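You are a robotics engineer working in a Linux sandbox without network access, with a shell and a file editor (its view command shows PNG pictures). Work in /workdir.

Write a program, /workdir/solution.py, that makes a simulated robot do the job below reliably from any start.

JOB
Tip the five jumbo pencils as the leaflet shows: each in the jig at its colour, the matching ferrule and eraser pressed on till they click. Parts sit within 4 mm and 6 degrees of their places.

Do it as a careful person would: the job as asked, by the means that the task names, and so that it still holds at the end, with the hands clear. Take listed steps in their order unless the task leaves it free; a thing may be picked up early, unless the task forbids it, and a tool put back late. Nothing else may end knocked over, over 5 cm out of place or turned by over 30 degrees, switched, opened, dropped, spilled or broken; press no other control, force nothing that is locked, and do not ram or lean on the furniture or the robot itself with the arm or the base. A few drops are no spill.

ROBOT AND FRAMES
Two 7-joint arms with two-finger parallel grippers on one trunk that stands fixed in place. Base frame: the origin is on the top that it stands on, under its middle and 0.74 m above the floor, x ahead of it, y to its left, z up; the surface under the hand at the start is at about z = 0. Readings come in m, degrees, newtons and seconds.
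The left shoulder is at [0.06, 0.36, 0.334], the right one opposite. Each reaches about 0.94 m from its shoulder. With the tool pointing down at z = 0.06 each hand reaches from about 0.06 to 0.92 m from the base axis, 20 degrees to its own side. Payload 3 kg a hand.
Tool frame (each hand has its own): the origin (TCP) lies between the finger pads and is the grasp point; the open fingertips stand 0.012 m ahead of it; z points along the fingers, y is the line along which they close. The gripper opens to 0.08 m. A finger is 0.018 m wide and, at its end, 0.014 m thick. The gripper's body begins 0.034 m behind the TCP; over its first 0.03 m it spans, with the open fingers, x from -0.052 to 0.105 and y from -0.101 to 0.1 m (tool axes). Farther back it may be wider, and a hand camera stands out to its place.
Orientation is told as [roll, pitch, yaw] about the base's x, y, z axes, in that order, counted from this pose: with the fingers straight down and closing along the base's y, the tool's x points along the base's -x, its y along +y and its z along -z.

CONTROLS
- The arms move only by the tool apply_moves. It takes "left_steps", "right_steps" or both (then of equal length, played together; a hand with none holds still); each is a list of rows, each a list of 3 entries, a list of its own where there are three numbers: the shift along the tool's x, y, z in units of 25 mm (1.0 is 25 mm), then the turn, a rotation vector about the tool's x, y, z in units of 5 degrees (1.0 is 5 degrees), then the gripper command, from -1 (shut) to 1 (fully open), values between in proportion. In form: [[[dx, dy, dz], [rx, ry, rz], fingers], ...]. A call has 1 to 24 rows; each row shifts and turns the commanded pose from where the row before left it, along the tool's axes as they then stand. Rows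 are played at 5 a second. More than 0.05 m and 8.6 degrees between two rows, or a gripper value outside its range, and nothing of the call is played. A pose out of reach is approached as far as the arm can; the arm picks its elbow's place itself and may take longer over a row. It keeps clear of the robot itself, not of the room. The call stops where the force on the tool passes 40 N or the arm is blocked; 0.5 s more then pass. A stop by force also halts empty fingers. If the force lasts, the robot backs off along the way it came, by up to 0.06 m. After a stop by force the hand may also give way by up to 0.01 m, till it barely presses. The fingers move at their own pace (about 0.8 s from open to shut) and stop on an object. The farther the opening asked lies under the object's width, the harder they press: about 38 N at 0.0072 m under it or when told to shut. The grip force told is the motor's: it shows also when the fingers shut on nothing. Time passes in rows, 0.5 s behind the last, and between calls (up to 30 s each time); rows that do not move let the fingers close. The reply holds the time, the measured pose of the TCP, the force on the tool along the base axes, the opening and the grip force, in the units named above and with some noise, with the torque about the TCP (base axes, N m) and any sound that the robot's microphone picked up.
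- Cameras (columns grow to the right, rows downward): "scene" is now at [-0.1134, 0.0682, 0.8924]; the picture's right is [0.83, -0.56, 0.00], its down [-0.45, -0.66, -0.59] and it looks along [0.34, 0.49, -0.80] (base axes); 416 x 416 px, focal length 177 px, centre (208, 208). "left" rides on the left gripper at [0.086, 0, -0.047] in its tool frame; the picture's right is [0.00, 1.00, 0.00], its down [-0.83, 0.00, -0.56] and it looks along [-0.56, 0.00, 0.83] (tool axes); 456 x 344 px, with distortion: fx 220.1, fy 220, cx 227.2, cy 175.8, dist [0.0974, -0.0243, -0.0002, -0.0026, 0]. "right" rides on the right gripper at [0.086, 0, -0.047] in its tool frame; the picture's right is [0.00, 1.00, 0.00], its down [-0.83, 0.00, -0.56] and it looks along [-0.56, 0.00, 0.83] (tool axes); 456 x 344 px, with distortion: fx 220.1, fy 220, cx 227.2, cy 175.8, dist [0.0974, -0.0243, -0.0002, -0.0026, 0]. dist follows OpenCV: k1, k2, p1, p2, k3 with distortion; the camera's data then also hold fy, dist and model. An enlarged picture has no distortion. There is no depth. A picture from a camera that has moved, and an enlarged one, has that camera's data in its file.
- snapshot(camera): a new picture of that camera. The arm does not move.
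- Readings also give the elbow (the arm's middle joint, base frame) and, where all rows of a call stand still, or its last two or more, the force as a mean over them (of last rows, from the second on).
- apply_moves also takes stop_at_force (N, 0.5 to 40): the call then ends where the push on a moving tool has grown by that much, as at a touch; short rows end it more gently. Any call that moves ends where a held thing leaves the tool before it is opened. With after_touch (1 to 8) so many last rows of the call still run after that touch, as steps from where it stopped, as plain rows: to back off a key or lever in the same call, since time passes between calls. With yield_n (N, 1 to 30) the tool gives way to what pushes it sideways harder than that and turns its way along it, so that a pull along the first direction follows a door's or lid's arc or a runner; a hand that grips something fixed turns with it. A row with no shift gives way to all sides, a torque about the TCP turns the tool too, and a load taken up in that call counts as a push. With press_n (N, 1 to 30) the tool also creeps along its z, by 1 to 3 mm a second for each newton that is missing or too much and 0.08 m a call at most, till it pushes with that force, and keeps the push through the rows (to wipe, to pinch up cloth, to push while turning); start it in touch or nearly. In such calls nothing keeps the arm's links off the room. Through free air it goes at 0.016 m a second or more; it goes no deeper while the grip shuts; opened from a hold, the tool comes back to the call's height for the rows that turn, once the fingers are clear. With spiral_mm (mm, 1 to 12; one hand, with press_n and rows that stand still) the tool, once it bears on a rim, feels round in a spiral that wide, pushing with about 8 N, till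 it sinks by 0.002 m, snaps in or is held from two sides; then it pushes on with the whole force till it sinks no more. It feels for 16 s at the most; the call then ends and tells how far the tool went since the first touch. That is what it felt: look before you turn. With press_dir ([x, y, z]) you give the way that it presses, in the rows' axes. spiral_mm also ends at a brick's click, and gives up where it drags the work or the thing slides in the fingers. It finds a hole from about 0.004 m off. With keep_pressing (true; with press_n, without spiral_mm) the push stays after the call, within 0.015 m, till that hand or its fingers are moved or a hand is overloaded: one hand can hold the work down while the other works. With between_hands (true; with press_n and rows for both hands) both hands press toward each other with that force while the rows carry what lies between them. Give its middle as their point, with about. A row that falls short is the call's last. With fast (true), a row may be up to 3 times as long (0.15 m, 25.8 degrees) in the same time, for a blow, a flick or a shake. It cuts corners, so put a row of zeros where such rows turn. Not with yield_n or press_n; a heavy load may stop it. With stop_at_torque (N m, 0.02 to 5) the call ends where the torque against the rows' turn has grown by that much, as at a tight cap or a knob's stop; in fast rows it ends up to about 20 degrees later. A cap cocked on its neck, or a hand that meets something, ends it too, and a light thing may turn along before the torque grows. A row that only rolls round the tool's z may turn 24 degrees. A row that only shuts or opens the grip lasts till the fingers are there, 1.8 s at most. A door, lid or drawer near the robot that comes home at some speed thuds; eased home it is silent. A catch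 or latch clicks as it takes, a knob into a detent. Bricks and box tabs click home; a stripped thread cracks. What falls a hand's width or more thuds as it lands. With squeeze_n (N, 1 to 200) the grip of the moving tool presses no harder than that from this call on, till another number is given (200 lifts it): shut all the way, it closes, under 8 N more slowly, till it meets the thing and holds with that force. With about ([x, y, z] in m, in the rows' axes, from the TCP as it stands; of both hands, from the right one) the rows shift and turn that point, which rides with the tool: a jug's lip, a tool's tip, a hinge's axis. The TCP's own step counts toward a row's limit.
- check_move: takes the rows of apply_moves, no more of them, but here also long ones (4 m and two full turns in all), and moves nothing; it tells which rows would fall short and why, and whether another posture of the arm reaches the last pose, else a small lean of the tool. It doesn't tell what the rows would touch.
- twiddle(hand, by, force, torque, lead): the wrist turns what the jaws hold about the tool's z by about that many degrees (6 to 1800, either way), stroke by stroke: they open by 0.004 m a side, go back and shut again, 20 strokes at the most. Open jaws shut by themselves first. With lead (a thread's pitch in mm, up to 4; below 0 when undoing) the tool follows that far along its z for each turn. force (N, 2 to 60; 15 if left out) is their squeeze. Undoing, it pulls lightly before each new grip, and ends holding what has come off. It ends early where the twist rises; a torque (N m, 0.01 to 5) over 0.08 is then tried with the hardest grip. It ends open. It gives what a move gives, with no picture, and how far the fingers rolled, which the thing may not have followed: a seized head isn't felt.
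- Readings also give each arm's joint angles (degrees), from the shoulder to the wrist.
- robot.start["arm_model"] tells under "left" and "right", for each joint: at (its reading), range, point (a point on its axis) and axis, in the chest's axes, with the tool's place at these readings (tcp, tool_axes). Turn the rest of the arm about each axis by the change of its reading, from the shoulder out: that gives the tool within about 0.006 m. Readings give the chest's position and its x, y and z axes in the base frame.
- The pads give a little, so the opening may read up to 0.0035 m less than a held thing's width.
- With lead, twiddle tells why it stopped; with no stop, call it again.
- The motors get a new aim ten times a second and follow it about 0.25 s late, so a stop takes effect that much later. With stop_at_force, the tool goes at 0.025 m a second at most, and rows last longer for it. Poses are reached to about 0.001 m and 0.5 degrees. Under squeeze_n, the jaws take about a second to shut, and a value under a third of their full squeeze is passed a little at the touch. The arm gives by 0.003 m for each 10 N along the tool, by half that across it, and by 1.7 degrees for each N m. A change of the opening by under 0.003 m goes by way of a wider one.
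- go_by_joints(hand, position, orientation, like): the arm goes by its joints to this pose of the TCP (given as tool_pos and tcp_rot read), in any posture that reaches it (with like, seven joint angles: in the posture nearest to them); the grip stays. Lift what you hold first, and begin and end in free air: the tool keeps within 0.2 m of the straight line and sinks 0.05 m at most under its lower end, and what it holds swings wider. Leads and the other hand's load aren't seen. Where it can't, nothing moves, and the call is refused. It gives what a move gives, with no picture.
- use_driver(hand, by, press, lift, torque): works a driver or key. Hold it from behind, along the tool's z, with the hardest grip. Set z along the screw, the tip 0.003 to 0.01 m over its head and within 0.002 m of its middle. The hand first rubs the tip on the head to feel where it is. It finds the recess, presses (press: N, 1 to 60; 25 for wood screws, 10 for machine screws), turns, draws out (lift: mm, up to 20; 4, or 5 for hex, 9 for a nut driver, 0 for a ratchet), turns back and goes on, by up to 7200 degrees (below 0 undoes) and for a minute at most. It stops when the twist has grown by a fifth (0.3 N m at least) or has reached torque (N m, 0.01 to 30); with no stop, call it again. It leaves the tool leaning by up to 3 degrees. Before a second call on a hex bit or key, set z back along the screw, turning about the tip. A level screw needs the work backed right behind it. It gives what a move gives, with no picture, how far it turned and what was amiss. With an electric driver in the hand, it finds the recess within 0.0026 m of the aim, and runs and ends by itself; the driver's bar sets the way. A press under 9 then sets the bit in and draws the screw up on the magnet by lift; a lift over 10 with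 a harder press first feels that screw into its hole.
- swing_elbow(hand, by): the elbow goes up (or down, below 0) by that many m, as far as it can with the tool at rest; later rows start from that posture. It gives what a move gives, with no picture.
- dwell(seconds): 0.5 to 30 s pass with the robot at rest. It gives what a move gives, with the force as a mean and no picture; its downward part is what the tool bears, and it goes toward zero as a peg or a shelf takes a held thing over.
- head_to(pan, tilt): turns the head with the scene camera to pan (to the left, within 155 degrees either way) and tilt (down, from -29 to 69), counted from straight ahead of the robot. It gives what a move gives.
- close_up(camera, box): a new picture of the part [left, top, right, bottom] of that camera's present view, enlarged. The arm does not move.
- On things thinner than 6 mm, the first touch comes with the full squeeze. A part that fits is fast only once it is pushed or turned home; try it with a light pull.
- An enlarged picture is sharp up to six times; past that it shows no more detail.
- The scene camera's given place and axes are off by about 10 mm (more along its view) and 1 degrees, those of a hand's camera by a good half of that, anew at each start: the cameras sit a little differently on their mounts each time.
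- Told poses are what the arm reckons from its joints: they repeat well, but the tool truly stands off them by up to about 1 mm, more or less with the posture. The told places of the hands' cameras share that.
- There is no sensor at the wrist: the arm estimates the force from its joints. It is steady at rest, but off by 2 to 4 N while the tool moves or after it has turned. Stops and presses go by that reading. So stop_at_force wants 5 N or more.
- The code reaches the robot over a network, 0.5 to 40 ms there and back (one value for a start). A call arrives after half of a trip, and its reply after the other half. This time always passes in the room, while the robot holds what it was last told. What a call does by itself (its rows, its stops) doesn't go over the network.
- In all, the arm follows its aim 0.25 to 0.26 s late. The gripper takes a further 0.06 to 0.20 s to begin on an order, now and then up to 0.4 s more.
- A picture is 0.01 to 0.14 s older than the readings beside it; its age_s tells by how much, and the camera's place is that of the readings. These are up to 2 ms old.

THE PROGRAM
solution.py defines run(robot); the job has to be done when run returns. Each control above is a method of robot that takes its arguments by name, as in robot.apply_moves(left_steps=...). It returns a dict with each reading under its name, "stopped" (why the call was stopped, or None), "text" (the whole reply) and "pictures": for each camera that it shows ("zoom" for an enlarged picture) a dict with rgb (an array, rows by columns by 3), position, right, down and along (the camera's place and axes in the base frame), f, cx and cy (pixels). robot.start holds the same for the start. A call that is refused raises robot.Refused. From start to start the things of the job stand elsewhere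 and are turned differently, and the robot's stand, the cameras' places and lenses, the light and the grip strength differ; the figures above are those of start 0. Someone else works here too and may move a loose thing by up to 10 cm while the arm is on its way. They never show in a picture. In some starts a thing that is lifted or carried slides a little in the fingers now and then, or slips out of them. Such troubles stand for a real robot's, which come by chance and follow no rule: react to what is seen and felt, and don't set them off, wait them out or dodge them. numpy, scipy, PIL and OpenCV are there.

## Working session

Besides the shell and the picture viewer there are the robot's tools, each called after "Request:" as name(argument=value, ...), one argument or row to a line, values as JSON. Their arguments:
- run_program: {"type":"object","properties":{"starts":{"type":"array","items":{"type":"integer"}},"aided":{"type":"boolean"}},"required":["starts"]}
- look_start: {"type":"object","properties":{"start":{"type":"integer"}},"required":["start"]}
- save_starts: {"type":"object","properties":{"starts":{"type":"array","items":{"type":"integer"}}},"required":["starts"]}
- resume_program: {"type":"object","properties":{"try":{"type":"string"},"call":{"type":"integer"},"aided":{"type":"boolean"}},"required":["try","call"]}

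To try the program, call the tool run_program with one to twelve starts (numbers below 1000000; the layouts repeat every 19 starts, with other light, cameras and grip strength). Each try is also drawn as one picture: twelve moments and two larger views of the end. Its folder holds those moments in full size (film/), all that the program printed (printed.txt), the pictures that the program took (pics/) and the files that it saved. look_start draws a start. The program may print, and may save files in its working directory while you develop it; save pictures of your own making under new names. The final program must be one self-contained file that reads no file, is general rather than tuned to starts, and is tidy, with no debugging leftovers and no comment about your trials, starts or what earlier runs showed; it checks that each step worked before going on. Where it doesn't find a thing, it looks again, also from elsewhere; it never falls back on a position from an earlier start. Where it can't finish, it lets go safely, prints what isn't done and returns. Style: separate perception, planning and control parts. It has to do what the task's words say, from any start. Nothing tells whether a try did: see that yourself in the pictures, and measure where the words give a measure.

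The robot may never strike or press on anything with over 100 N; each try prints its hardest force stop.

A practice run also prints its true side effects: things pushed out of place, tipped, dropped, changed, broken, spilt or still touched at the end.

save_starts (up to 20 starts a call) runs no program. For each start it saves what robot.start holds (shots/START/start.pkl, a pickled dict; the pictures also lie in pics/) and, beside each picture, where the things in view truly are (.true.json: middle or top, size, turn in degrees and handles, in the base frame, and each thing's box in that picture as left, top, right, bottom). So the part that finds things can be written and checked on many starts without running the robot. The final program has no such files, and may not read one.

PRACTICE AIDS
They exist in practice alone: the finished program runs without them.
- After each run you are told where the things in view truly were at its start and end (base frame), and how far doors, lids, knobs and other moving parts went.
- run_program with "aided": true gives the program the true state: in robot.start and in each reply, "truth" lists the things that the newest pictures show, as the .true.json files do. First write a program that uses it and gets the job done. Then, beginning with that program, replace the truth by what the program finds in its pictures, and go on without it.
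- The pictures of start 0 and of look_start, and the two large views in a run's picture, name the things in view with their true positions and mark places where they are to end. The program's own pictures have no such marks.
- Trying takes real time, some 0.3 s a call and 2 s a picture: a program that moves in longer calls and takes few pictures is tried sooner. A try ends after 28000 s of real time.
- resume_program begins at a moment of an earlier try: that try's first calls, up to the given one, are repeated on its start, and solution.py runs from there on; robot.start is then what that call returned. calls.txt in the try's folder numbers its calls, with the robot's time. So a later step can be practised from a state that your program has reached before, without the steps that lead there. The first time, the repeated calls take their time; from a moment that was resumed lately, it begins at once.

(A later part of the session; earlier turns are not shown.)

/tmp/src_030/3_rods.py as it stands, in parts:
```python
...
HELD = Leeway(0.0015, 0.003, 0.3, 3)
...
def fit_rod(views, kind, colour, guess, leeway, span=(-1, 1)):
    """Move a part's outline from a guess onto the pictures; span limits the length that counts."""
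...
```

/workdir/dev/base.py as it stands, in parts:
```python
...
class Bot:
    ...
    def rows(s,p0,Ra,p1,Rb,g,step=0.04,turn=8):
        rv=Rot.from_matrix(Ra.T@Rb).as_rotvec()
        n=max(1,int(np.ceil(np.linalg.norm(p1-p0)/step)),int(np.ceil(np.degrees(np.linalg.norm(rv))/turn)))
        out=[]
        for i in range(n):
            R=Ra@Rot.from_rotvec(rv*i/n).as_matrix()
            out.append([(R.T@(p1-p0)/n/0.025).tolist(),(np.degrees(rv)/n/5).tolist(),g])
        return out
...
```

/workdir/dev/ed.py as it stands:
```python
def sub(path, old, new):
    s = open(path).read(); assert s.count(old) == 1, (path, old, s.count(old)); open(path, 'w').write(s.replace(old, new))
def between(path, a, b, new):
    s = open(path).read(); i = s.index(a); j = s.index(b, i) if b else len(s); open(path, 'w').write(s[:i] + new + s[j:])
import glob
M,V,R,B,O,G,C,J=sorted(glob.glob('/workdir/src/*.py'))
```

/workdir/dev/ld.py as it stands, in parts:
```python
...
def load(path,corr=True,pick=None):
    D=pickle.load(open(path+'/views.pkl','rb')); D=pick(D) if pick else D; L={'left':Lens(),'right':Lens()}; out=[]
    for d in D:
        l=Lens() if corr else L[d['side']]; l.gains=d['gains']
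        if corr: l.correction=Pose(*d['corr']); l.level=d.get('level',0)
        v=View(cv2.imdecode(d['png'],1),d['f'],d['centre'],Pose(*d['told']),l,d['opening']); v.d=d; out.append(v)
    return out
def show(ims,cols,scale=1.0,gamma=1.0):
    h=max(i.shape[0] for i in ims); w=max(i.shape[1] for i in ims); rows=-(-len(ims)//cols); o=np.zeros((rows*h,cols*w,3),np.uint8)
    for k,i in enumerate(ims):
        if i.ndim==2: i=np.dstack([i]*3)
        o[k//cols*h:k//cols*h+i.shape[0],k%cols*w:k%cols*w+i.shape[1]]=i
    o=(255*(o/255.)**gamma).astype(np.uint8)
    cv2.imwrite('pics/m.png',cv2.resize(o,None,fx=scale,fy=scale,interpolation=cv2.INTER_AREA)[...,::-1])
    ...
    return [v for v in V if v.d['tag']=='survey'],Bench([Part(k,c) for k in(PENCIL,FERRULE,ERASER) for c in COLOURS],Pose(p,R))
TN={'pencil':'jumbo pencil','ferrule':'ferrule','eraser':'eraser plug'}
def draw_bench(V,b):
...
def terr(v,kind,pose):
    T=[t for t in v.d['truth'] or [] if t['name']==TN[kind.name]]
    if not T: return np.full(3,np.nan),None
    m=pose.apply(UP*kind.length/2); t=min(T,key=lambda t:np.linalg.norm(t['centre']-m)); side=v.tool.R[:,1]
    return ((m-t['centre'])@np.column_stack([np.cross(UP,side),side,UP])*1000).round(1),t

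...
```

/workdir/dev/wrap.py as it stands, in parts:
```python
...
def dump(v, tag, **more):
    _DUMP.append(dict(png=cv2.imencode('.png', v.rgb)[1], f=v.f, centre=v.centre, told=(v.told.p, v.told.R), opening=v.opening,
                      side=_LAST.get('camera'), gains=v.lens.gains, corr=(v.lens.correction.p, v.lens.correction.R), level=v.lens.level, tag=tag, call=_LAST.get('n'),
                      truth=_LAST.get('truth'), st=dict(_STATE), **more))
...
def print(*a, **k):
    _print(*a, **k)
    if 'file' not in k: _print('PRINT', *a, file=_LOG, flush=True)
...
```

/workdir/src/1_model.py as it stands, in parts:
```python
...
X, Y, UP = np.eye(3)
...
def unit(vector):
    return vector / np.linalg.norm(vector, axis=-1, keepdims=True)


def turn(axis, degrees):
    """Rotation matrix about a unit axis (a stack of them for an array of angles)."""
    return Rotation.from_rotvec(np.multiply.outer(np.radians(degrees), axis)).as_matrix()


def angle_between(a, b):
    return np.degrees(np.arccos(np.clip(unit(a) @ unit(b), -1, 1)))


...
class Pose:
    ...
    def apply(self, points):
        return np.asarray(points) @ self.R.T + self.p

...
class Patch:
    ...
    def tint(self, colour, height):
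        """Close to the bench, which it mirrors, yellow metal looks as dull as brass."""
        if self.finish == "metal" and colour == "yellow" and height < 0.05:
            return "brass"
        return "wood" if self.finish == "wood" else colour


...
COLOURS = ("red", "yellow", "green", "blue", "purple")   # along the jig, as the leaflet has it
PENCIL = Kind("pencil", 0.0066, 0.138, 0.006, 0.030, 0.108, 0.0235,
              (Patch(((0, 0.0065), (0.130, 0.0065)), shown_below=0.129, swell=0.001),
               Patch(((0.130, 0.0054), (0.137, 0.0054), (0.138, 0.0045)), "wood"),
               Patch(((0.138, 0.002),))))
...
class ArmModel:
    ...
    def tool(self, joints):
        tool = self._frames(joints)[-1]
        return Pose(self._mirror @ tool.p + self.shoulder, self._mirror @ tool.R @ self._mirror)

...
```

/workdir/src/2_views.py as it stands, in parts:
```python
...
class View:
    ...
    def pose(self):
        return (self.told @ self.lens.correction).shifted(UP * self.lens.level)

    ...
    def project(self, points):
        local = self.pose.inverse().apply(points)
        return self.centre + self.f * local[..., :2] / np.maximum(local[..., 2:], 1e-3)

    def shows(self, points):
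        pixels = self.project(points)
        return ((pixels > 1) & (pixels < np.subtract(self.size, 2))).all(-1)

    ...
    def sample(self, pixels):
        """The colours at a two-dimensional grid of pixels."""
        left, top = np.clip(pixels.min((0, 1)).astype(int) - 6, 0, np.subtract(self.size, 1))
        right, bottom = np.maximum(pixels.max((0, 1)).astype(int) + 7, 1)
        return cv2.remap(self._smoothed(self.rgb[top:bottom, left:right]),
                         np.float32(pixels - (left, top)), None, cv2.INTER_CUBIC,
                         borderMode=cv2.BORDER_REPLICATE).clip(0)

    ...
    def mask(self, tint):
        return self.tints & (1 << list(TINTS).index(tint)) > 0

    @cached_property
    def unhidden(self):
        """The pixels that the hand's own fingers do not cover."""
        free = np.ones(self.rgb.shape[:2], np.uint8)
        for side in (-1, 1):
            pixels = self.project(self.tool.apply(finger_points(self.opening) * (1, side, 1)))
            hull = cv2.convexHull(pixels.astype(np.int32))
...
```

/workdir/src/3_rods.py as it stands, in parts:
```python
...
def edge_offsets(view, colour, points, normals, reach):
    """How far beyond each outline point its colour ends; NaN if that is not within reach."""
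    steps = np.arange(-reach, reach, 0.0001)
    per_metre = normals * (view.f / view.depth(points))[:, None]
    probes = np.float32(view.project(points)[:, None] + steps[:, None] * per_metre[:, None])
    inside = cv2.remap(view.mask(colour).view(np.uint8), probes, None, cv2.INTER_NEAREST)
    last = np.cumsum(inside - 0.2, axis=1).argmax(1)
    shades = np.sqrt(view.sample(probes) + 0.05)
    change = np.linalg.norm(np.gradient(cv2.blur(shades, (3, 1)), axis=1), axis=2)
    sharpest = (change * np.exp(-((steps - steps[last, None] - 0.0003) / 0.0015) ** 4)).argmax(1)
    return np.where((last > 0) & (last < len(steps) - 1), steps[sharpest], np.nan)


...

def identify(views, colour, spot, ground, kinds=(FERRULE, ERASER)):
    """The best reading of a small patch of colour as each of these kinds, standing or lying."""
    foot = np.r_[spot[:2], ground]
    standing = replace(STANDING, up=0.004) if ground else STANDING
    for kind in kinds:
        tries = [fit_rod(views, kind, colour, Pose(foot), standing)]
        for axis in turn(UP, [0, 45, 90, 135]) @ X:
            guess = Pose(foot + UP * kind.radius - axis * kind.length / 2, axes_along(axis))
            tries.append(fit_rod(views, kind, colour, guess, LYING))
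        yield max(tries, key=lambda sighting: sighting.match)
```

```bash
cd /workdir && grep -n "pencil HELD" runs/030_start62/o.txt runs/030_start58/o.txt | sed 's/runs.030_start//; s/.o.txt//' | cut -c1-150 | head -50
```

```text
62:191:  fit v22 n1 red pencil HELD match 0.84 moved [-0.4, -0.0, -0.5] err [-0.4, -0.5, 0.2] tilt 0.9/1 | guess err [0.0, -0.4, -0.2] tilt 0.6/1
62:196:  fit v23 n1 red pencil HELD match 0.84 moved [0.4, -0.1, 0.4] err [-0.3, -0.2, -0.5] tilt 0.5/0 | guess err [-0.6, -0.1, -0.2] tilt 0.3/0
62:224:  fit v28 n1 yellow pencil HELD match 0.86 moved [-1.8, -0.2, 1.8] err [-0.8, -0.3, -1.8] tilt 1.3/0 | guess err [0.6, -0.2, -0.3] tilt 1.1/0
62:229:  fit v29 n1 yellow pencil HELD match 0.87 moved [-0.0, -0.1, -0.6] err [-0.8, -0.7, -1.0] tilt 0.4/2 | guess err [-0.8, -0.6, -1.6] tilt 0.2/2
62:259:  fit v34 n1 green pencil HELD match 0.78 moved [-0.4, 0.3, -1.5] err [0.2, -0.2, 1.4] tilt 0.2/0 | guess err [0.6, -0.5, -0.2] tilt 0.3/0
62:327:  fit v47 n1 blue pencil HELD match 0.74 moved [4.1, -0.4, 0.1] err [2.2, 0.1, 14.2] tilt 3.0/1 | guess err [-1.0, 0.6, 15.2] tilt 0.3/1
62:332:  fit v48 n1 blue pencil HELD match 0.69 moved [-0.1, -0.4, -0.1] err [3.2, 0.2, 14.2] tilt 0.3/4 | guess err [3.3, 0.6, 14.1] tilt 0.1/4
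62:344:  fit v49 n1 blue pencil HELD match 0.51 moved [0.3, -0.9, 0.2] err [3.2, -0.6, 0.1] tilt 0.3/4 | guess err [3.1, 0.4, 0.4] tilt 0.1/4
62:357:  fit v50 n1 blue pencil HELD match 0.55 moved [1.1, -0.2, -0.3] err [4.8, -1.2, -2.0] tilt 1.4/5 | guess err [3.9, -0.9, -2.0] tilt 0.1/5
62:371:  fit v51 n1 blue pencil HELD match 0.50 moved [0.5, -0.2, -0.1] err [4.4, -0.6, -1.7] tilt 1.0/6 | guess err [4.0, -0.3, -1.6] tilt 0.1/6
62:385:  fit v52 n1 blue pencil HELD match 0.40 moved [-0.2, -0.2, 0.1] err [5.3, -0.3, -1.2] tilt 0.9/8 | guess err [5.6, 0.1, -1.2] tilt 0.2/8
62:399:  fit v53 n1 blue pencil HELD match 0.53 moved [-0.7, -0.2, 0.2] err [5.0, -0.7, 0.1] tilt 0.8/8 | guess err [5.6, -0.4, 0.2] tilt 0.1/8
62:413:  fit v54 n1 blue pencil HELD match 0.39 moved [1.5, -1.5, -0.4] err [5.7, -0.6, -0.4] tilt 1.5/6 | guess err [4.5, 0.9, -0.4] tilt 0.2/6
62:607:  fit v92 n1 purple pencil HELD match 0.93 moved [-0.2, 0.1, -0.4] err [-0.2, 0.2, -0.0] tilt 0.4/0 | guess err [0.0, 0.2, -0.4] tilt 0.3/0
62:613:  fit v93 n1 purple pencil HELD match 0.90 moved [0.2, 0.0, -0.0] err [-0.2, -0.6, -0.2] tilt 0.3/1 | guess err [-0.3, -0.6, -0.2] tilt 0.2/1
62:641:  fit v97 n1 green pencil HELD match 0.93 moved [-0.4, 0.6, 0.5] err [-0.9, 0.6, -0.5] tilt 68.6/71 | guess err [-0.8, 0.0, -0.0] tilt 69.2/71
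62:647:  fit v98 n1 green pencil HELD match 0.96 moved [0.7, -0.2, -1.0] err [1.3, -0.3, 0.4] tilt 1.2/2 | guess err [0.3, -0.1, 0.4] tilt 0.0/2
62:675:  fit v102 n1 blue pencil HELD match 0.72 moved [-0.0, 0.2, -0.4] err [0.6, -0.1, 1.3] tilt 90.4/90 | guess err [0.7, -0.2, 0.9] tilt 90.2/90
62:682:  fit v103 n1 blue pencil HELD match 0.71 moved [-0.0, -0.0, 0.4] err [0.8, -0.0, 1.0] tilt 89.8/90 | guess err [0.9, 0.0, 1.4] tilt 90.0/90
62:709:  fit v107 n1 blue pencil HELD match 0.88 moved [-0.1, -0.2, 0.2] err [-0.5, -0.1, 0.6] tilt 88.5/88 | guess err [-0.5, 0.1, 0.7] tilt 88.6/88
58:155:  fit v17 n1 red pencil HELD match 0.87 moved [-0.8, -0.5, -0.4] err [-0.6, 0.2, -0.2] tilt 0.3/0 | guess err [0.0, 0.6, -0.6] tilt 0.7/0
58:161:  fit v18 n1 red pencil HELD match 0.92 moved [-0.1, -0.4, 0.6] err [-0.5, -0.7, -1.2] tilt 0.4/0 | guess err [-0.4, -0.3, -0.6] tilt 0.2/0
58:191:  fit v23 n1 yellow pencil HELD match 0.92 moved [-1.5, 0.5, 0.6] err [-0.1, 0.9, 0.1] tilt 0.5/0 | guess err [1.1, 0.4, 0.4] tilt 1.0/0
58:196:  fit v24 n1 yellow pencil HELD match 0.96 moved [-0.1, 0.6, 0.1] err [0.4, 0.4, -0.5] tilt 0.3/0 | guess err [0.4, -0.2, -0.4] tilt 0.2/0
58:229:  fit v29 n1 green pencil HELD match 0.75 moved [0.3, 0.3, -0.7] err [-1.4, -0.7, -0.8] tilt 0.2/1 | guess err [-1.4, -1.0, -1.6] tilt 0.5/1
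58:234:  fit v30 n1 green pencil HELD match 0.78 moved [0.1, 0.3, -0.2] err [-3.6, -0.0, 0.0] tilt 0.4/1 | guess err [-3.7, -0.3, -0.2] tilt 0.3/1
58:265:  fit v34 n1 blue pencil HELD match 0.94 moved [-0.3, 0.7, 0.4] err [-0.7, 0.6, -1.1] tilt 0.4/1 | guess err [-0.5, -0.0, -0.7] tilt 0.8/1
58:271:  fit v35 n1 blue pencil HELD match 0.91 moved [-0.3, 1.0, 1.9] err [-0.4, 0.7, -2.4] tilt 1.4/0 | guess err [-0.4, -0.3, -0.5] tilt 0.3/0
58:302:  fit v40 n1 purple pencil HELD match 0.86 moved [-0.7, -0.0, -0.3] err [-0.8, -0.5, -1.3] tilt 0.5/0 | guess err [-0.2, -0.5, -1.5] tilt 0.2/0
58:395:  fit v58 n1 purple pencil HELD match 0.83 moved [0.2, 0.2, -0.6] err [-1.6, 0.8, 0.4] tilt 91.1/90 | guess err [-1.6, 0.6, 0.0] tilt 90.2/90
58:402:  fit v59 n1 purple pencil HELD match 0.69 moved [0.3, 0.3, -1.0] err [3.6, 0.7, 0.8] tilt 1.1/1 | guess err [2.8, 0.4, 0.8] tilt 0.5/1
58:417:  fit v60 n1 purple pencil HELD match 0.91 moved [0.5, -0.8, -1.9] err [5.2, 0.4, -1.0] tilt 1.8/2 | guess err [3.7, 1.0, -1.0] tilt 0.2/2
58:446:  fit v61 n1 purple pencil HELD match 0.99 moved [-0.3, 0.3, 1.2] err [0.7, -1.3, 1.7] tilt 89.1/88 | guess err [0.7, -1.6, 2.7] tilt 90.3/88
58:511:  fit v77 n1 purple pencil HELD match 0.45 moved [0.5, 0.2, 1.5] err [-1.3, 1.8, -0.2] tilt 89.3/90 | guess err [-1.3, 1.6, 1.1] tilt 90.1/90
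58:518:  fit v78 n1 purple pencil HELD match 0.01 moved [-0.7, -1.5, -2.5] err [-4.0, -2.1, -1.1] tilt 1.6/0 | guess err [-1.9, -0.6, -1.2] tilt 0.2/0
```

```bash
cd /workdir && cat dev/v.py dev/sp.py | head -60
```

```text
exec(open('dev/ld.py').read())
ims=[]
for a in sys.argv[1:]:
    r,ns=a.split(':'); r=r if '_' in r else sorted(glob.glob('runs/*_start'+r))[-1][5:]; ns=[int(n) for n in ns.split(',')]
    for n,v in zip(ns,load('runs/'+r,True,lambda D:[D[n] for n in ns])):
        im=draw_fit(v,KN[v.d['kind']],v.d['colour'],Pose(*v.d['fit']),v.d['span'],size=260,pad=0.016)
        cv2.putText(im,r[-4:]+':%d'%n,(3,12),0,0.45,(255,255,255)); ims.append(im)
show(ims,min(6,len(ims)),1,0.8)
import sys,re
for r in sys.argv[1:]:
    last=''
    for l in open(r+'/o.txt'):
        if l.startswith('> pick'): part=' '.join(l.split()[3:5])
        if l.startswith('> mount'): last=''
        if l.startswith('MISS '): last=l[l.index('['):].strip().replace(', 0.0]',']')
        if 'spiral_mm' in l:
            w=re.search(r'first touch: (\[[^]]*\])',l); st=re.search(r'hand\): ([^;]*)',l)
            print(r[-2:],l.split()[0],part,last,w and [round(x*1000,1) for x in eval(w.group(1))],'SNAP'*('heard: snap' in l),st and st.group(1)[:50])
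```

```bash
cd /workdir && cat > dev/w.py <<'E'
exec(open('dev/ld.py').read())
ims=[]
for a in sys.argv[1:]:
    r,ns=a.split(':'); ns=[int(n) for n in ns.split(',')]
    for n,v in zip(ns,load('runs/'+r,True,lambda D:[D[n] for n in ns])):
        im=np.clip(v.rgb*v.lens.gains,0,255).astype(np.uint8); ps=Pose(*v.d['fit'])
        for h in (0,0.108,0.13,0.138): cv2.circle(im,tuple(v.project(ps.apply(UP*h)).astype(int).tolist()),2,(0,255,255),-1)
        cv2.putText(im,r[-4:]+':%d'%n,(3,12),0,0.45,(255,255,255)); ims.append(im)
print(ims[0].shape); show(ims,3,1,0.7)
E
rm -f pics/m.png; python dev/w.py 030_start62:23,29,47,98 030_start58:30,59
```

```text
(347, 456, 3)
```

View /workdir/pics/m.png

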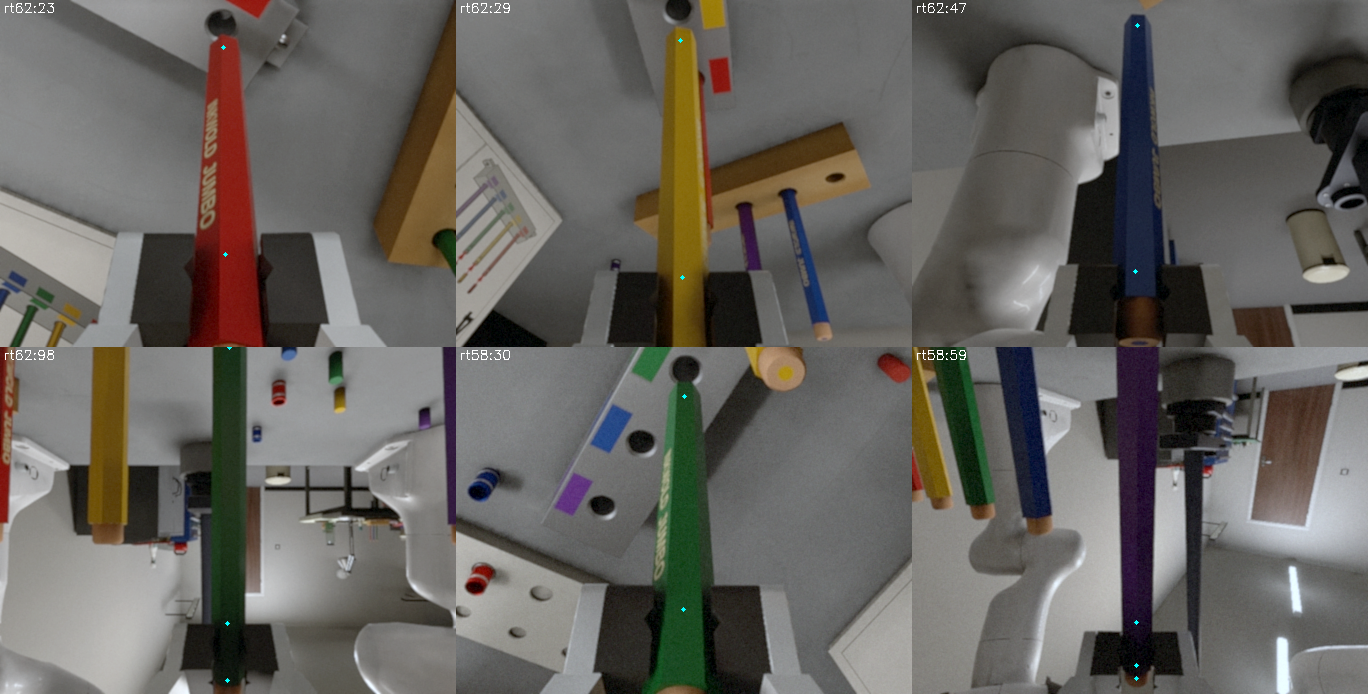

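```bash
cd /workdir && cat > /tmp/t.py <<'E'
import pickle,glob
out=[]
for f in sorted(glob.glob('runs/02[0-9]_*/views.pkl')+glob.glob('runs/03*/views.pkl')):
    try: D=pickle.load(open(f,'rb'))
    except Exception as e: continue
    for n,d in enumerate(D):
        if d['tag']=='held' and d.get('kind')=='pencil': d['id']='%s:%d'%(f[5:-10],n); out.append(d)
print(len(out)); 
import os; os.makedirs('dev/heldp',exist_ok=True); pickle.dump(out,open('dev/heldp/views.pkl','wb'))
E
python /tmp/t.py
cat > /tmp/t2.py <<'E'
exec(open('dev/ld.py').read())
V=load('dev/heldp'); rows=[]
for v in V:
    g=Pose(*v.d['guess']); T=[t for t in v.d['truth'] or [] if t['name']=='jumbo pencil']
    m=g.apply(UP*0.069)
    if not T: continue
    t=min(T,key=lambda t:np.linalg.norm(t['centre']-m))
    if np.linalg.norm(t['centre']-m)>0.035: continue
    sl=(m-t['centre'])@g.R[:,2]
    ax=g.R[:,2]; facing=unit(np.cross(ax,np.cross(v.pose.p-g.p,ax)))
    h=np.arange(0.095,0.14,0.0002); P=g.apply(np.outer(h,UP))+facing*0.006
    P=P[None]+np.linspace(-0.002,0.002,5)[:,None,None]*v.tool.R[:,1]
    c=v.sample(v.project(P))*v.shows(P)[...,None]
    rows.append((COLOURS.index(v.d['colour']),sl,c,v.d['id']))
rows.sort(key=lambda r:r[:2]); print(len(rows),[(r[3][:3]+r[3][9:],round(r[1]*1000)) for r in rows if abs(r[1])>0.003])
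ims=[]
for k in range(5):
    R=[r for r in rows if r[0]==k]; im=np.vstack([np.vstack([r[2],r[2][:2],0*r[2][:1]]) for r in R]); im=np.uint8(im.clip(0,1)*255)
    for i,r in enumerate(R): im[8*i:8*i+2,int(np.clip((0.13-r[1]-0.095)/0.0002,0,220))]=255
    ims.append(np.pad(im,((0,0),(0,10),(0,0))))
show(ims,5,1,0.7)
E
rm -f pics/m.png; python /tmp/t2.py
```

```text
347
347 [('02868:19', -4), ('02866:14', -3), ('03057:44', 6), ('02140:34', 23), ('02140:35', 23), ('02140:33', 23), ('02140:36', 23), ('02140:32', 24), ('02140:31', 26), ('02270:80', 4), ('02270:81', 4), ('02270:83', 4), ('02270:82', 4), ('02270:84', 4), ('02868:48', 9), ('02868:47', 10), ('02868:49', 10), ('02868:45', 10), ('02868:46', 10), ('03062:48', 14), ('03062:47', 15), ('03075:132', -11), ('03075:131', -10), ('03075:136', -10), ('03075:137', -9)]
```

View /workdir/pics/m.png

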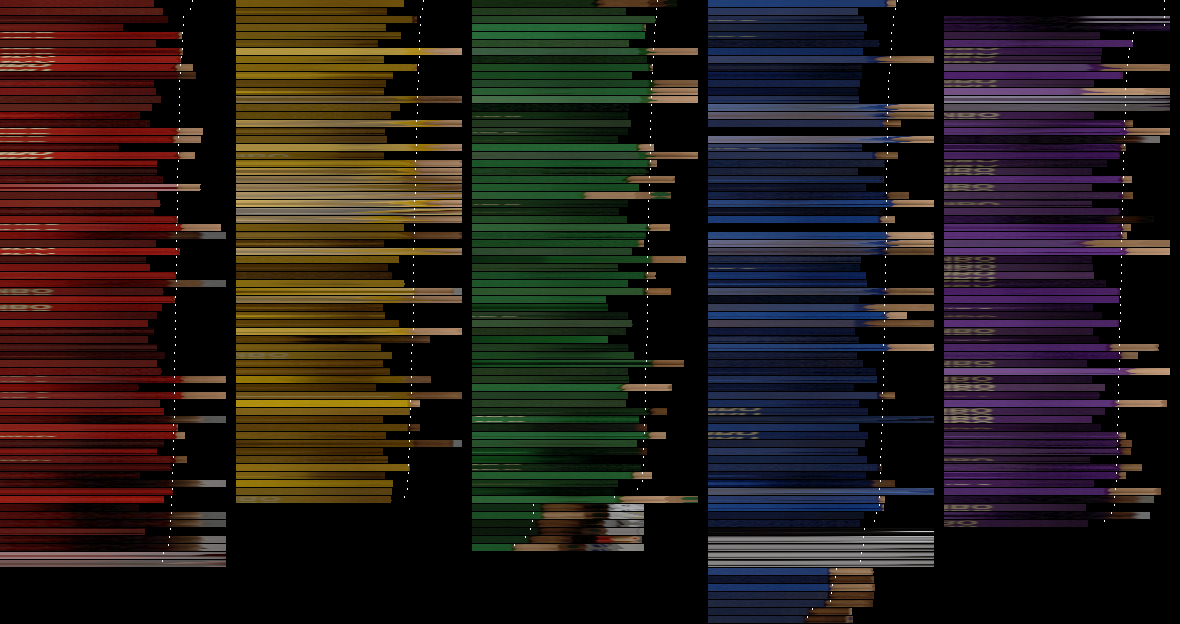

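```bash
cd /workdir && cat > /tmp/e.py <<'E'
exec(open('dev/ed.py').read())
sub(R,'''def identify(views''','''def pencil_slide(view, pose):
    """How far a held pencil has slid out from this pose, going by where its bare wood begins."""
    wood_begins = PENCIL.patches[1].circles[0][0]
    sight = unit(view.pose.p - pose.apply(UP * wood_begins)) @ pose.R
    slides = np.arange(0.0225, 0, -0.0002)
    points = pose.apply(np.outer(wood_begins - slides, UP) + unit(sight * (1, 1, 0)) * 0.006)
    shown = view.shows(points)
    columns, rows = view.project(points[shown]).round().astype(int).T
    wood = slides[shown][view.mask("wood")[rows, columns]]
    return wood[0] if len(wood) > 12 and abs(sight[2]) < 0.8 else 0.0


def identify(views''')
E
python /tmp/e.py
cat > /tmp/t2.py <<'E'
exec(open('dev/ld.py').read())
V=load('dev/heldp'); rows=[]
for v in V:
    g=Pose(*v.d['guess']); T=[t for t in v.d['truth'] or [] if t['name']=='jumbo pencil']
    m=g.apply(UP*0.069)
    if not T: continue
    t=min(T,key=lambda t:np.linalg.norm(t['centre']-m))
    sl=(m-t['centre'])@g.R[:,2]; s=pencil_slide(v,g)
    if s or sl>0.003:
        f=fit_rod([v],PENCIL,v.d['colour'],g@Pose(-UP*s),HELD,(-1,0.108))
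        print(v.d['id'],v.d['colour'],'true %.1f meas %.1f'%(sl*1000,s*1000),'open',v.opening,'slant %d'%angle_between(g.R[:,2],-v.tool.R[:,2]),'match %.2f'%f.match,terr(v,PENCIL,f.pose)[0],'old',terr(v,PENCIL,Pose(*v.d['fit']))[0])
E
python /tmp/t2.py
```

```text
021_start39:32 green true -0.4 meas 12.3 open 0.0112 slant 12 match 0.96 [ -7.9   0.8 -13.2] old [-5.9  0.7 -1.7]
021_start39:33 green true -2.0 meas 10.1 open 0.0112 slant 13 match 0.88 [ -6.3   2.1 -12.7] old [-5.  2. -3.]
021_start40:26 yellow true -0.5 meas 9.5 open 0.013 slant 21 match 0.97 [-4.2 -0.5 -9. ] old [-1.2 -0.5 -1.7]
021_start40:31 green true 26.4 meas 22.5 open 0.0094 slant 0 match 0.78 [-0.   0.8  4.2] old [ 4.2  1.  24.4]
021_start40:32 green true 24.3 meas 22.5 open 0.0094 slant 3 match 0.54 [4.8 0.5 1.8] old [ 5.3  0.3 23.1]
021_start40:33 green true 23.0 meas 22.1 open 0.0094 slant 3 match 0.44 [7.3 0.6 0.8] old [ 7.1  0.4 22.2]
021_start40:34 green true 22.6 meas 20.7 open 0.0094 slant 3 match 0.38 [7.4 0.2 1.9] old [ 6.3  0.4 23.6]
021_start40:35 green true 22.7 meas 20.7 open 0.0094 slant 3 match 0.45 [6.7 0.9 2. ] old [ 5.1  0.5 23.1]
021_start40:36 green true 23.2 meas 21.5 open 0.0094 slant 3 match 0.17 [ 4.  -0.1  1.7] old [ 5.5 -1.  22.7]
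021_start46:26 green true 0.3 meas 4.9 open 0.0125 slant 11 match 0.80 [-4.1 -0.8 -4.6] old [-3.4 -0.9 -0.2]
021_start46:27 green true -0.6 meas 3.9 open 0.0125 slant 12 match 0.78 [-4.1 -0.1 -4.6] old [-3.5 -0.2 -1. ]
022_start59:34 green true 0.9 meas 2.9 open 0.0115 slant 11 match 0.79 [-2.5 -0.1 -1.5] old [-2.1 -0.1  1.2]
022_start62:86 yellow true -0.4 meas 20.5 open 0.0124 slant 54 match 0.92 [  0.1   0.6 -20.9] old [ 0.8  0.7 -0.6]
022_start70:80 blue true 3.7 meas 0.0 open 0.0119 slant 62 match 0.00 [3.7 0.6 3.9] old [3.7 0.6 3.9]
022_start70:81 blue true 3.9 meas 0.0 open 0.0119 slant 62 match 0.00 [-3.1  0.4  3.9] old [-3.1  0.4  3.9]
022_start70:82 blue true 4.3 meas 0.0 open 0.0119 slant 62 match 0.00 [-2.8 -0.1  4.3] old [-2.8 -0.1  4.3]
022_start70:83 blue true 4.0 meas 0.0 open 0.0119 slant 62 match 0.00 [-3.4  0.2  4. ] old [-3.4  0.2  4. ]
022_start70:84 blue true 4.5 meas 0.0 open 0.0119 slant 62 match 0.00 [-3.6  0.5  4.5] old [-3.6  0.5  4.5]
028_start68:34 yellow true -0.6 meas 11.1 open 0.0131 slant 24 match 0.76 [ -1.7   0.7 -11.7] old [-1.6  0.6 -0.9]
028_start68:45 blue true 10.2 meas 10.3 open 0.0113 slant 0 match 0.75 [-1.1  0.5  0.5] old [0.9 0.5 9.7]
028_start68:46 blue true 10.5 meas 11.5 open 0.0113 slant 2 match 0.72 [-0.2 -0.1 -0.3] old [ 2.2 -0.1  9.9]
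028_start68:47 blue true 9.5 meas 10.9 open 0.0113 slant 2 match 0.67 [-1.5  0.2 -0.1] old [0.9 0.2 9.5]
028_start68:48 blue true 9.4 meas 10.7 open 0.0113 slant 2 match 0.74 [-0.9 -0.5 -0. ] old [ 1.5 -0.5  9.3]
028_start68:49 blue true 10.0 meas 10.5 open 0.0113 slant 1 match 0.75 [-1.4 -1.3  0.7] old [ 0.8 -1.3 10. ]
028_start69:18 yellow true -0.5 meas 22.5 open 0.0114 slant 10 match 0.62 [ -2.8   0.2 -23. ] old [-1.6  0.1 -0.7]
030_start57:44 green true 6.5 meas 5.3 open 0.0115 slant 24 match 0.95 [ 1.2 -0.   1.3] old [ 1.8 -0.1  6.3]
030_start62:47 blue true 15.2 meas 15.3 open 0.0112 slant 12 match 0.78 [-1.7  0.3  0.9] old [ 2.2  0.1 14.2]
030_start62:48 blue true 14.1 meas 14.7 open 0.011 slant 15 match 0.46 [ 4.7 -0.1 -0.6] old [ 3.2  0.2 14.2]
030_start62:98 green true 0.4 meas 2.5 open 0.011 slant 53 match 0.97 [ 1.3 -0.3 -2.1] old [ 1.3 -0.3  0.4]
```

```bash
cd /workdir && rm -f pics/m.png; python dev/w.py 021_start39:32 021_start40:26 021_start46:26 022_start62:86 028_start68:34 028_start69:18
```

```text
(347, 456, 3)
```

View /workdir/pics/m.png

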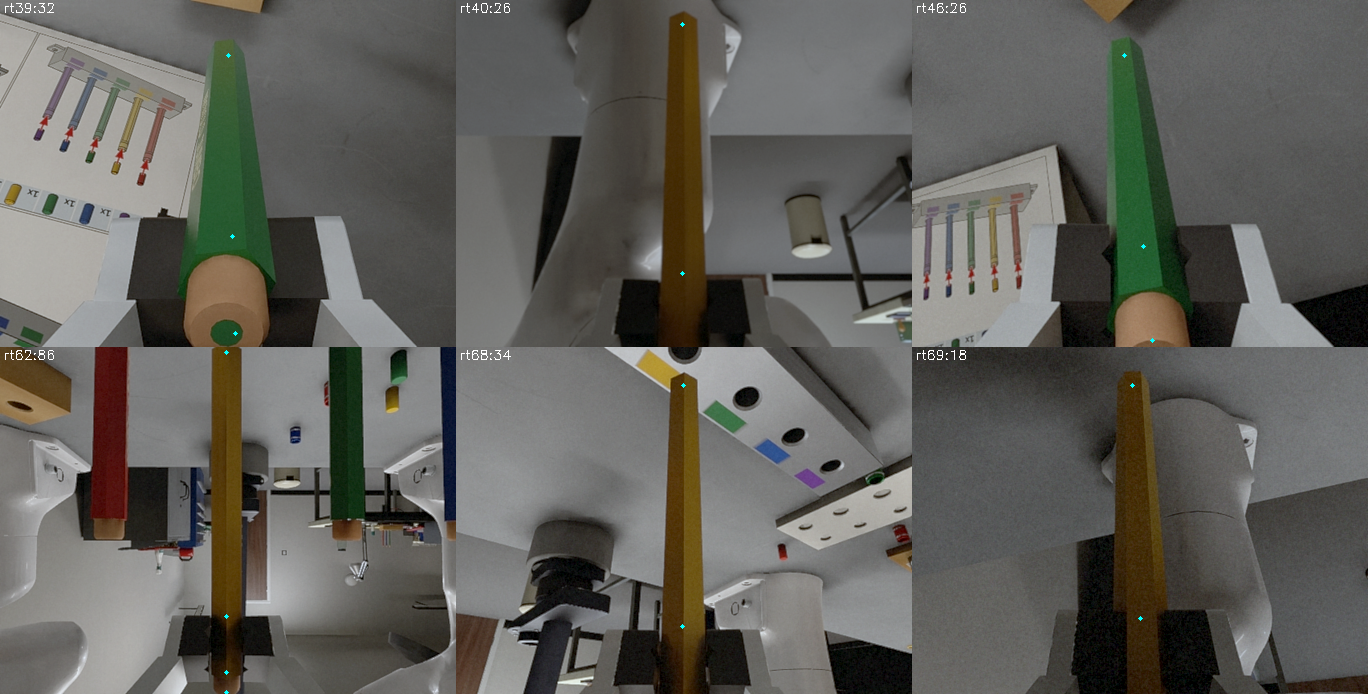

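```bash
cd /workdir && cat > /tmp/e.py <<'E'
exec(open('dev/ed.py').read())
between(R,'def pencil_slide','def identify(views','''def pencil_slide(view, pose):
    """How far a held pencil has slid out from this pose, going by where its bare wood begins."""
    wood_begins = PENCIL.patches[1].circles[0][0]
    sight = unit(view.pose.p - pose.apply(UP * wood_begins)) @ pose.R
    slides = np.arange(0.0225, -0.003, -0.0002)
    near_side = turn(UP, [-15, 0, 15]) @ unit(sight * (1, 1, 0)) * 0.006
    points = pose.apply(np.outer(wood_begins - slides, UP) + near_side[:, None])
    wood = view.has("wood", view.project(points)).mean(0)
    unbroken = np.convolve(wood, np.ones(15) / 15, "valid") > 0.9
    return slides[unbroken.argmax()] if unbroken.any() and abs(sight[2]) < 0.8 else 0.0


''')
sub(R,'''    inside = cv2.remap(view.mask(colour).view(np.uint8), probes, None, cv2.INTER_NEAREST)
    last = np.cumsum(inside - 0.2, axis=1)''','''    last = np.cumsum(view.has(colour, probes) - 0.2, axis=1)''')
sub(V,'''.index(tint)) > 0

''','''.index(tint)) > 0

    def has(self, tint, pixels):
        """Which of a two-dimensional grid of pixels have that tint."""
        mask = self.mask(tint).view(np.uint8)
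        return cv2.remap(mask, np.float32(pixels), None, cv2.INTER_NEAREST)

''')
E
python /tmp/e.py; python /tmp/t2.py | grep -v 022_start70 | cut -c1-60
```

```text
021_start38:23 red true -0.9 meas -0.1 open 0.0129 slant 12 
021_start38:24 red true -0.8 meas 0.7 open 0.0129 slant 11 m
021_start39:32 green true -0.4 meas 12.5 open 0.0112 slant 1
021_start39:33 green true -2.0 meas 10.3 open 0.0112 slant 1
021_start40:26 yellow true -0.5 meas 8.1 open 0.013 slant 21
021_start40:31 green true 26.4 meas 22.5 open 0.0094 slant 0
021_start40:32 green true 24.3 meas 22.5 open 0.0094 slant 3
021_start40:33 green true 23.0 meas 22.3 open 0.0094 slant 3
021_start40:34 green true 22.6 meas 21.1 open 0.0094 slant 3
021_start40:35 green true 22.7 meas 20.9 open 0.0094 slant 3
021_start40:36 green true 23.2 meas 21.7 open 0.0094 slant 3
021_start43:36 blue true -0.7 meas 0.7 open 0.0115 slant 11 
021_start43:37 blue true 0.0 meas 0.7 open 0.0115 slant 11 m
021_start46:21 yellow true 0.2 meas 1.1 open 0.0117 slant 11
021_start46:26 green true 0.3 meas 5.1 open 0.0125 slant 11 
021_start46:27 green true -0.6 meas 4.1 open 0.0125 slant 12
021_start51:30 green true -0.3 meas -0.1 open 0.0122 slant 1
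021_start51:31 green true -0.1 meas 0.5 open 0.0115 slant 12
022_start59:33 green true -0.7 meas 1.9 open 0.0115 slant 12
022_start59:34 green true 0.9 meas 2.9 open 0.0115 slant 11 
022_start60:48 red true -0.2 meas 1.1 open 0.0122 slant 63 m
022_start60:49 red true 1.0 meas 0.5 open 0.0122 slant 61 ma
022_start60:50 red true 0.2 meas 0.9 open 0.0122 slant 60 ma
022_start60:51 red true 1.2 meas 0.1 open 0.0122 slant 61 ma
022_start60:52 red true 0.8 meas 1.1 open 0.0122 slant 61 ma
022_start60:53 red true 0.5 meas 0.3 open 0.0122 slant 61 ma
022_start60:54 red true 0.8 meas 0.9 open 0.0122 slant 61 ma
022_start60:55 red true -0.3 meas 0.7 open 0.0122 slant 63 m
022_start62:80 yellow true -0.5 meas -0.1 open 0.0124 slant 
022_start62:85 yellow true -0.1 meas 1.3 open 0.0124 slant 5
022_start62:86 yellow true -0.4 meas 1.5 open 0.0124 slant 5
024_start64:73 purple true 0.1 meas 0.5 open 0.0118 slant 24
028_start66:39 purple true 0.4 meas -0.1 open 0.0132 slant 1
028_start68:45 blue true 10.2 meas 10.7 open 0.0113 slant 0 
028_start68:46 blue true 10.5 meas 11.7 open 0.0113 slant 2 
028_start68:47 blue true 9.5 meas 10.9 open 0.0113 slant 2 m
028_start68:48 blue true 9.4 meas 10.9 open 0.0113 slant 2 m
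028_start68:49 blue true 10.0 meas 10.7 open 0.0113 slant 1 
028_start69:18 yellow true -0.5 meas 7.5 open 0.0114 slant 1
028_start69:36 purple true -0.1 meas 1.9 open 0.0114 slant 2
028_start69:37 purple true 0.8 meas 2.1 open 0.0114 slant 25
030_start57:33 red true -1.2 meas 0.1 open 0.0126 slant 12 m
030_start57:44 green true 6.5 meas 5.5 open 0.0115 slant 24 
030_start58:58 purple true 1.6 meas 0.5 open 0.0122 slant 72
030_start58:59 purple true 0.8 meas 0.7 open 0.0122 slant 72
030_start62:47 blue true 15.2 meas 15.5 open 0.0112 slant 12
030_start62:48 blue true 14.1 meas 14.7 open 0.011 slant 15 
030_start62:98 green true 0.4 meas 2.7 open 0.011 slant 53 m
030_start62:107 blue true 0.5 meas 1.7 open 0.0124 slant 54 
030_start74:42 blue true -1.0 meas 0.1 open 0.0117 slant 12 
030_start74:43 blue true -0.8 meas 1.7 open 0.0117 slant 12 
```

```bash
cd /workdir && cat > /tmp/t3.py <<'E'
exec(open('dev/ld.py').read())
V=load('dev/heldp')
for v in V:
  if v.d['id'] in('021_start40:26','028_start69:18','030_start62:47','028_start68:45','021_start40:33'):
    g=Pose(*v.d['guess']); sight = unit(v.pose.p - g.apply(UP * .13)) @ g.R
    slides = np.arange(0.0225, 0.003, -0.0002)[:90]
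    near_side = turn(UP, [-15, 0, 15]) @ unit(sight * (1, 1, 0)) * 0.006
    P = v.project(g.apply(np.outer(.13 - slides, UP) + near_side[:, None]))
    c=v.sample(P).mean(0).reshape(-1,10,3).mean(1); hsv=cv2.cvtColor(c[None],cv2.COLOR_RGB2HSV)[0]
    print(v.d['id'],' '.join('%d/%.2f/%.2f'%tuple(x) for x in hsv)); print('   ',v.has('wood',P).mean(0).reshape(-1,10).mean(1).round(1),v.has('yellow',P).mean(0).reshape(-1,10).mean(1).round(1))
E
python /tmp/t3.py
```

```text
021_start40:26 31/0.96/0.15 30/0.96/0.14 29/0.95/0.14 29/0.95/0.13 28/0.95/0.12 27/0.95/0.11 25/0.97/0.10 23/0.97/0.09 21/0.96/0.09
    [0.  0.  0.  0.  0.  0.  0.5 0.8 1. ] [1.  1.  1.  1.  1.  1.  0.7 0.3 0. ]
021_start40:33 21/0.82/0.10 21/0.84/0.16 21/0.83/0.15 18/0.83/0.12 14/0.83/0.05 34/0.66/0.01 19/0.60/0.07 19/0.01/0.23 35/0.13/0.14
    [0.8 1.  1.  1.  0.3 0.  0.5 0.  0.1] [0. 0. 0. 0. 0. 0. 0. 0. 0.]
028_start68:45 230/0.62/0.12 231/0.59/0.12 231/0.55/0.11 230/0.54/0.11 230/0.53/0.11 249/0.38/0.08 21/0.80/0.16 22/0.81/0.18 22/0.80/0.19
    [0. 0. 0. 0. 0. 0. 1. 1. 1.] [0. 0. 0. 0. 0. 0. 0. 0. 0.]
028_start69:18 28/0.94/0.13 30/0.91/0.13 29/0.92/0.12 29/0.91/0.12 28/0.87/0.12 28/0.91/0.11 26/0.90/0.11 25/0.93/0.10 24/0.91/0.10
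    [0.3 0.5 0.1 0.1 0.2 0.5 0.8 0.8 1. ] [1.  1.  1.  1.  1.  1.  1.  0.7 0.6]
030_start62:47 226/0.66/0.13 227/0.65/0.13 226/0.65/0.12 348/0.39/0.08 20/0.83/0.13 19/0.82/0.12 17/0.82/0.10 19/0.60/0.15 17/0.41/0.21
    [0.  0.  0.  0.4 1.  1.  1.  0.9 0.2] [0. 0. 0. 0. 0. 0. 0. 0. 0.]
```

```bash
cd /workdir && for k in "'press_n': 15" "'press_n': 9" "'stop_at_force': 7"; do echo "$k" $(cat runs/02[2-9]*/o.txt runs/03*/o.txt | grep -c "$k") $(cat runs/02[2-9]*/o.txt runs/03*/o.txt | grep "$k" | grep -c "snap"); done; grep -h -B1 "'press_n': 15" runs/02[2-9]*/o.txt runs/03*/o.txt | sed 's/ q \[[^]]*\]//' | cut -c1-230 | head -24; grep -h  "'press_n': 9" runs/02[2-9]*/o.txt runs/03*/o.txt | sed 's/ q \[[^]]*\]//' | cut -c1-130 | head -8
```

```text
'press_n': 15 6 1
'press_n': 9 44 35
'stop_at_force': 7 383 85
   #1471 ap l 1418.6 [0.3124, 0.172, 0.1784] [0.4, 72.7, 40.3] F [1.7, -1.9, 2.6] 0.0 {'stop_at_force': 7} stopped in row 6 (left hand): the force on the tool changed by as much as was asked; the commanded pose now lies on the row
   #1472 ap l 1421.5 [0.3129, 0.172, 0.1773] [0.0, 72.9, 39.9] F [1.0, -3.7, 15.0] 0.0 {'press_n': 15}  
--
   #1143 ap l 1091.3 [0.3058, 0.0165, 0.1686] [-0.1, -42.2, 120.2] F [0.1, 1.0, 1.2] 0.0 {'stop_at_force': 7} stopped in row 6 (left hand): the force on the tool changed by as much as was asked; the commanded pose now lies on the 
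   #1144 ap l 1094.2 [0.3065, 0.0146, 0.1672] [-0.2, -42.1, 120.3] F [-0.8, 1.3, 13.9] 0.0 {'press_n': 15}  
--
   #651 ap r 775.6 [0.2615, 0.0213, 0.1674] [0.9, -62.2, 179.3] F [-0.5, 2.2, 0.6] 0.0 {'stop_at_force': 7} stopped in row 7 (right hand): the force on the tool changed by as much as was asked; the commanded pose now lies on the r
   #652 ap r 778.5 [0.262, 0.0222, 0.166] [0.3, -62.5, 179.9] F [-3.3, 0.8, 14.1] 0.0 {'press_n': 15}  
--
   #788 ap l 800.5 [0.3062, 0.0176, 0.1684] [-0.1, -42.0, 120.1] F [-1.1, 1.4, 1.4] 0.0 {'stop_at_force': 7} stopped in row 7 (left hand): the force on the tool changed by as much as was asked; the commanded pose now lies on the r
   #789 ap l 803.4 [0.3064, 0.0173, 0.1673] [-0.2, -41.9, 120.1] F [-1.5, 0.7, 15.2] 0.0 {'press_n': 15}  
--
   #1352 ap l 1536.4 [0.3069, 0.0712, 0.1808] [0.0, -41.9, -110.1] F [1.2, -0.9, 1.7] 0.0 {'stop_at_force': 7} stopped in row 7 (left hand): the force on the tool changed by as much as was asked; the commanded pose now lies on the
   #1353 ap l 1539.3 [0.3081, 0.0706, 0.1797] [0.3, -42.1, -110.2] F [-0.8, -1.0, 16.1] 0.0 {'press_n': 15}  
--
   #810 ap l 899.0 [0.3019, -0.1706, 0.1644] [-0.3, -12.3, 109.8] F [-0.5, -0.1, 0.1] 0.0 {'stop_at_force': 7}  
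   #811 ap l 901.9 [0.3022, -0.1706, 0.1226] [-0.3, -12.2, 109.9] F [-1.5, 4.3, 7.5] 0.0 {'press_n': 15}  ['heard: snap']
   #1068 ap r 1061.8 [0.3062, 0.1181, 0.1574] [0.0, -12.3, 99.8] F [0.4, 2.1, 8.2] 0.0128 {'press_n': 9}  ['heard: snap']
   #1401 ap l 1329.2 [0.3057, 0.0191, 0.1677] [0.1, 12.4, -100.2] F [-0.2, 0.4, 9.1] 0.0096 {'press_n': 9}  ['heard: snap']
   #1465 ap l 1409.3 [0.3132, 0.1727, 0.1656] [-1.0, 73.0, 39.0] F [-1.7, 1.9, 8.5] 0.0093 {'press_n': 9}  
   #922 ap l 917.4 [0.3053, 0.0636, 0.1545] [0.2, -0.7, -89.8] F [-1.2, -0.9, 9.1] 0.0128 {'press_n': 9}  ['heard: snap']
   #1143 ap l 1127.2 [0.3054, -0.0798, 0.1572] [-0.2, -25.4, 149.8] F [0.7, 0.3, 8.9] 0.0128 {'press_n': 9}  ['heard: snap']
   #1137 ap l 1081.8 [0.3098, 0.0098, 0.1532] [-0.1, -42.3, 120.2] F [1.0, 0.6, 9.6] 0.0126 {'press_n': 9}  
   #1235 ap l 1219.2 [0.3053, -0.0298, 0.1534] [0.1, -0.2, -80.2] F [-0.3, 0.1, 9.0] 0.013 {'press_n': 9}  ['heard: snap']
   #1265 ap l 1258.6 [0.3045, -0.0785, 0.1537] [0.3, 0.0, -100.2] F [-0.9, 0.3, 8.8] 0.013 {'press_n': 9}  ['heard: snap']
```

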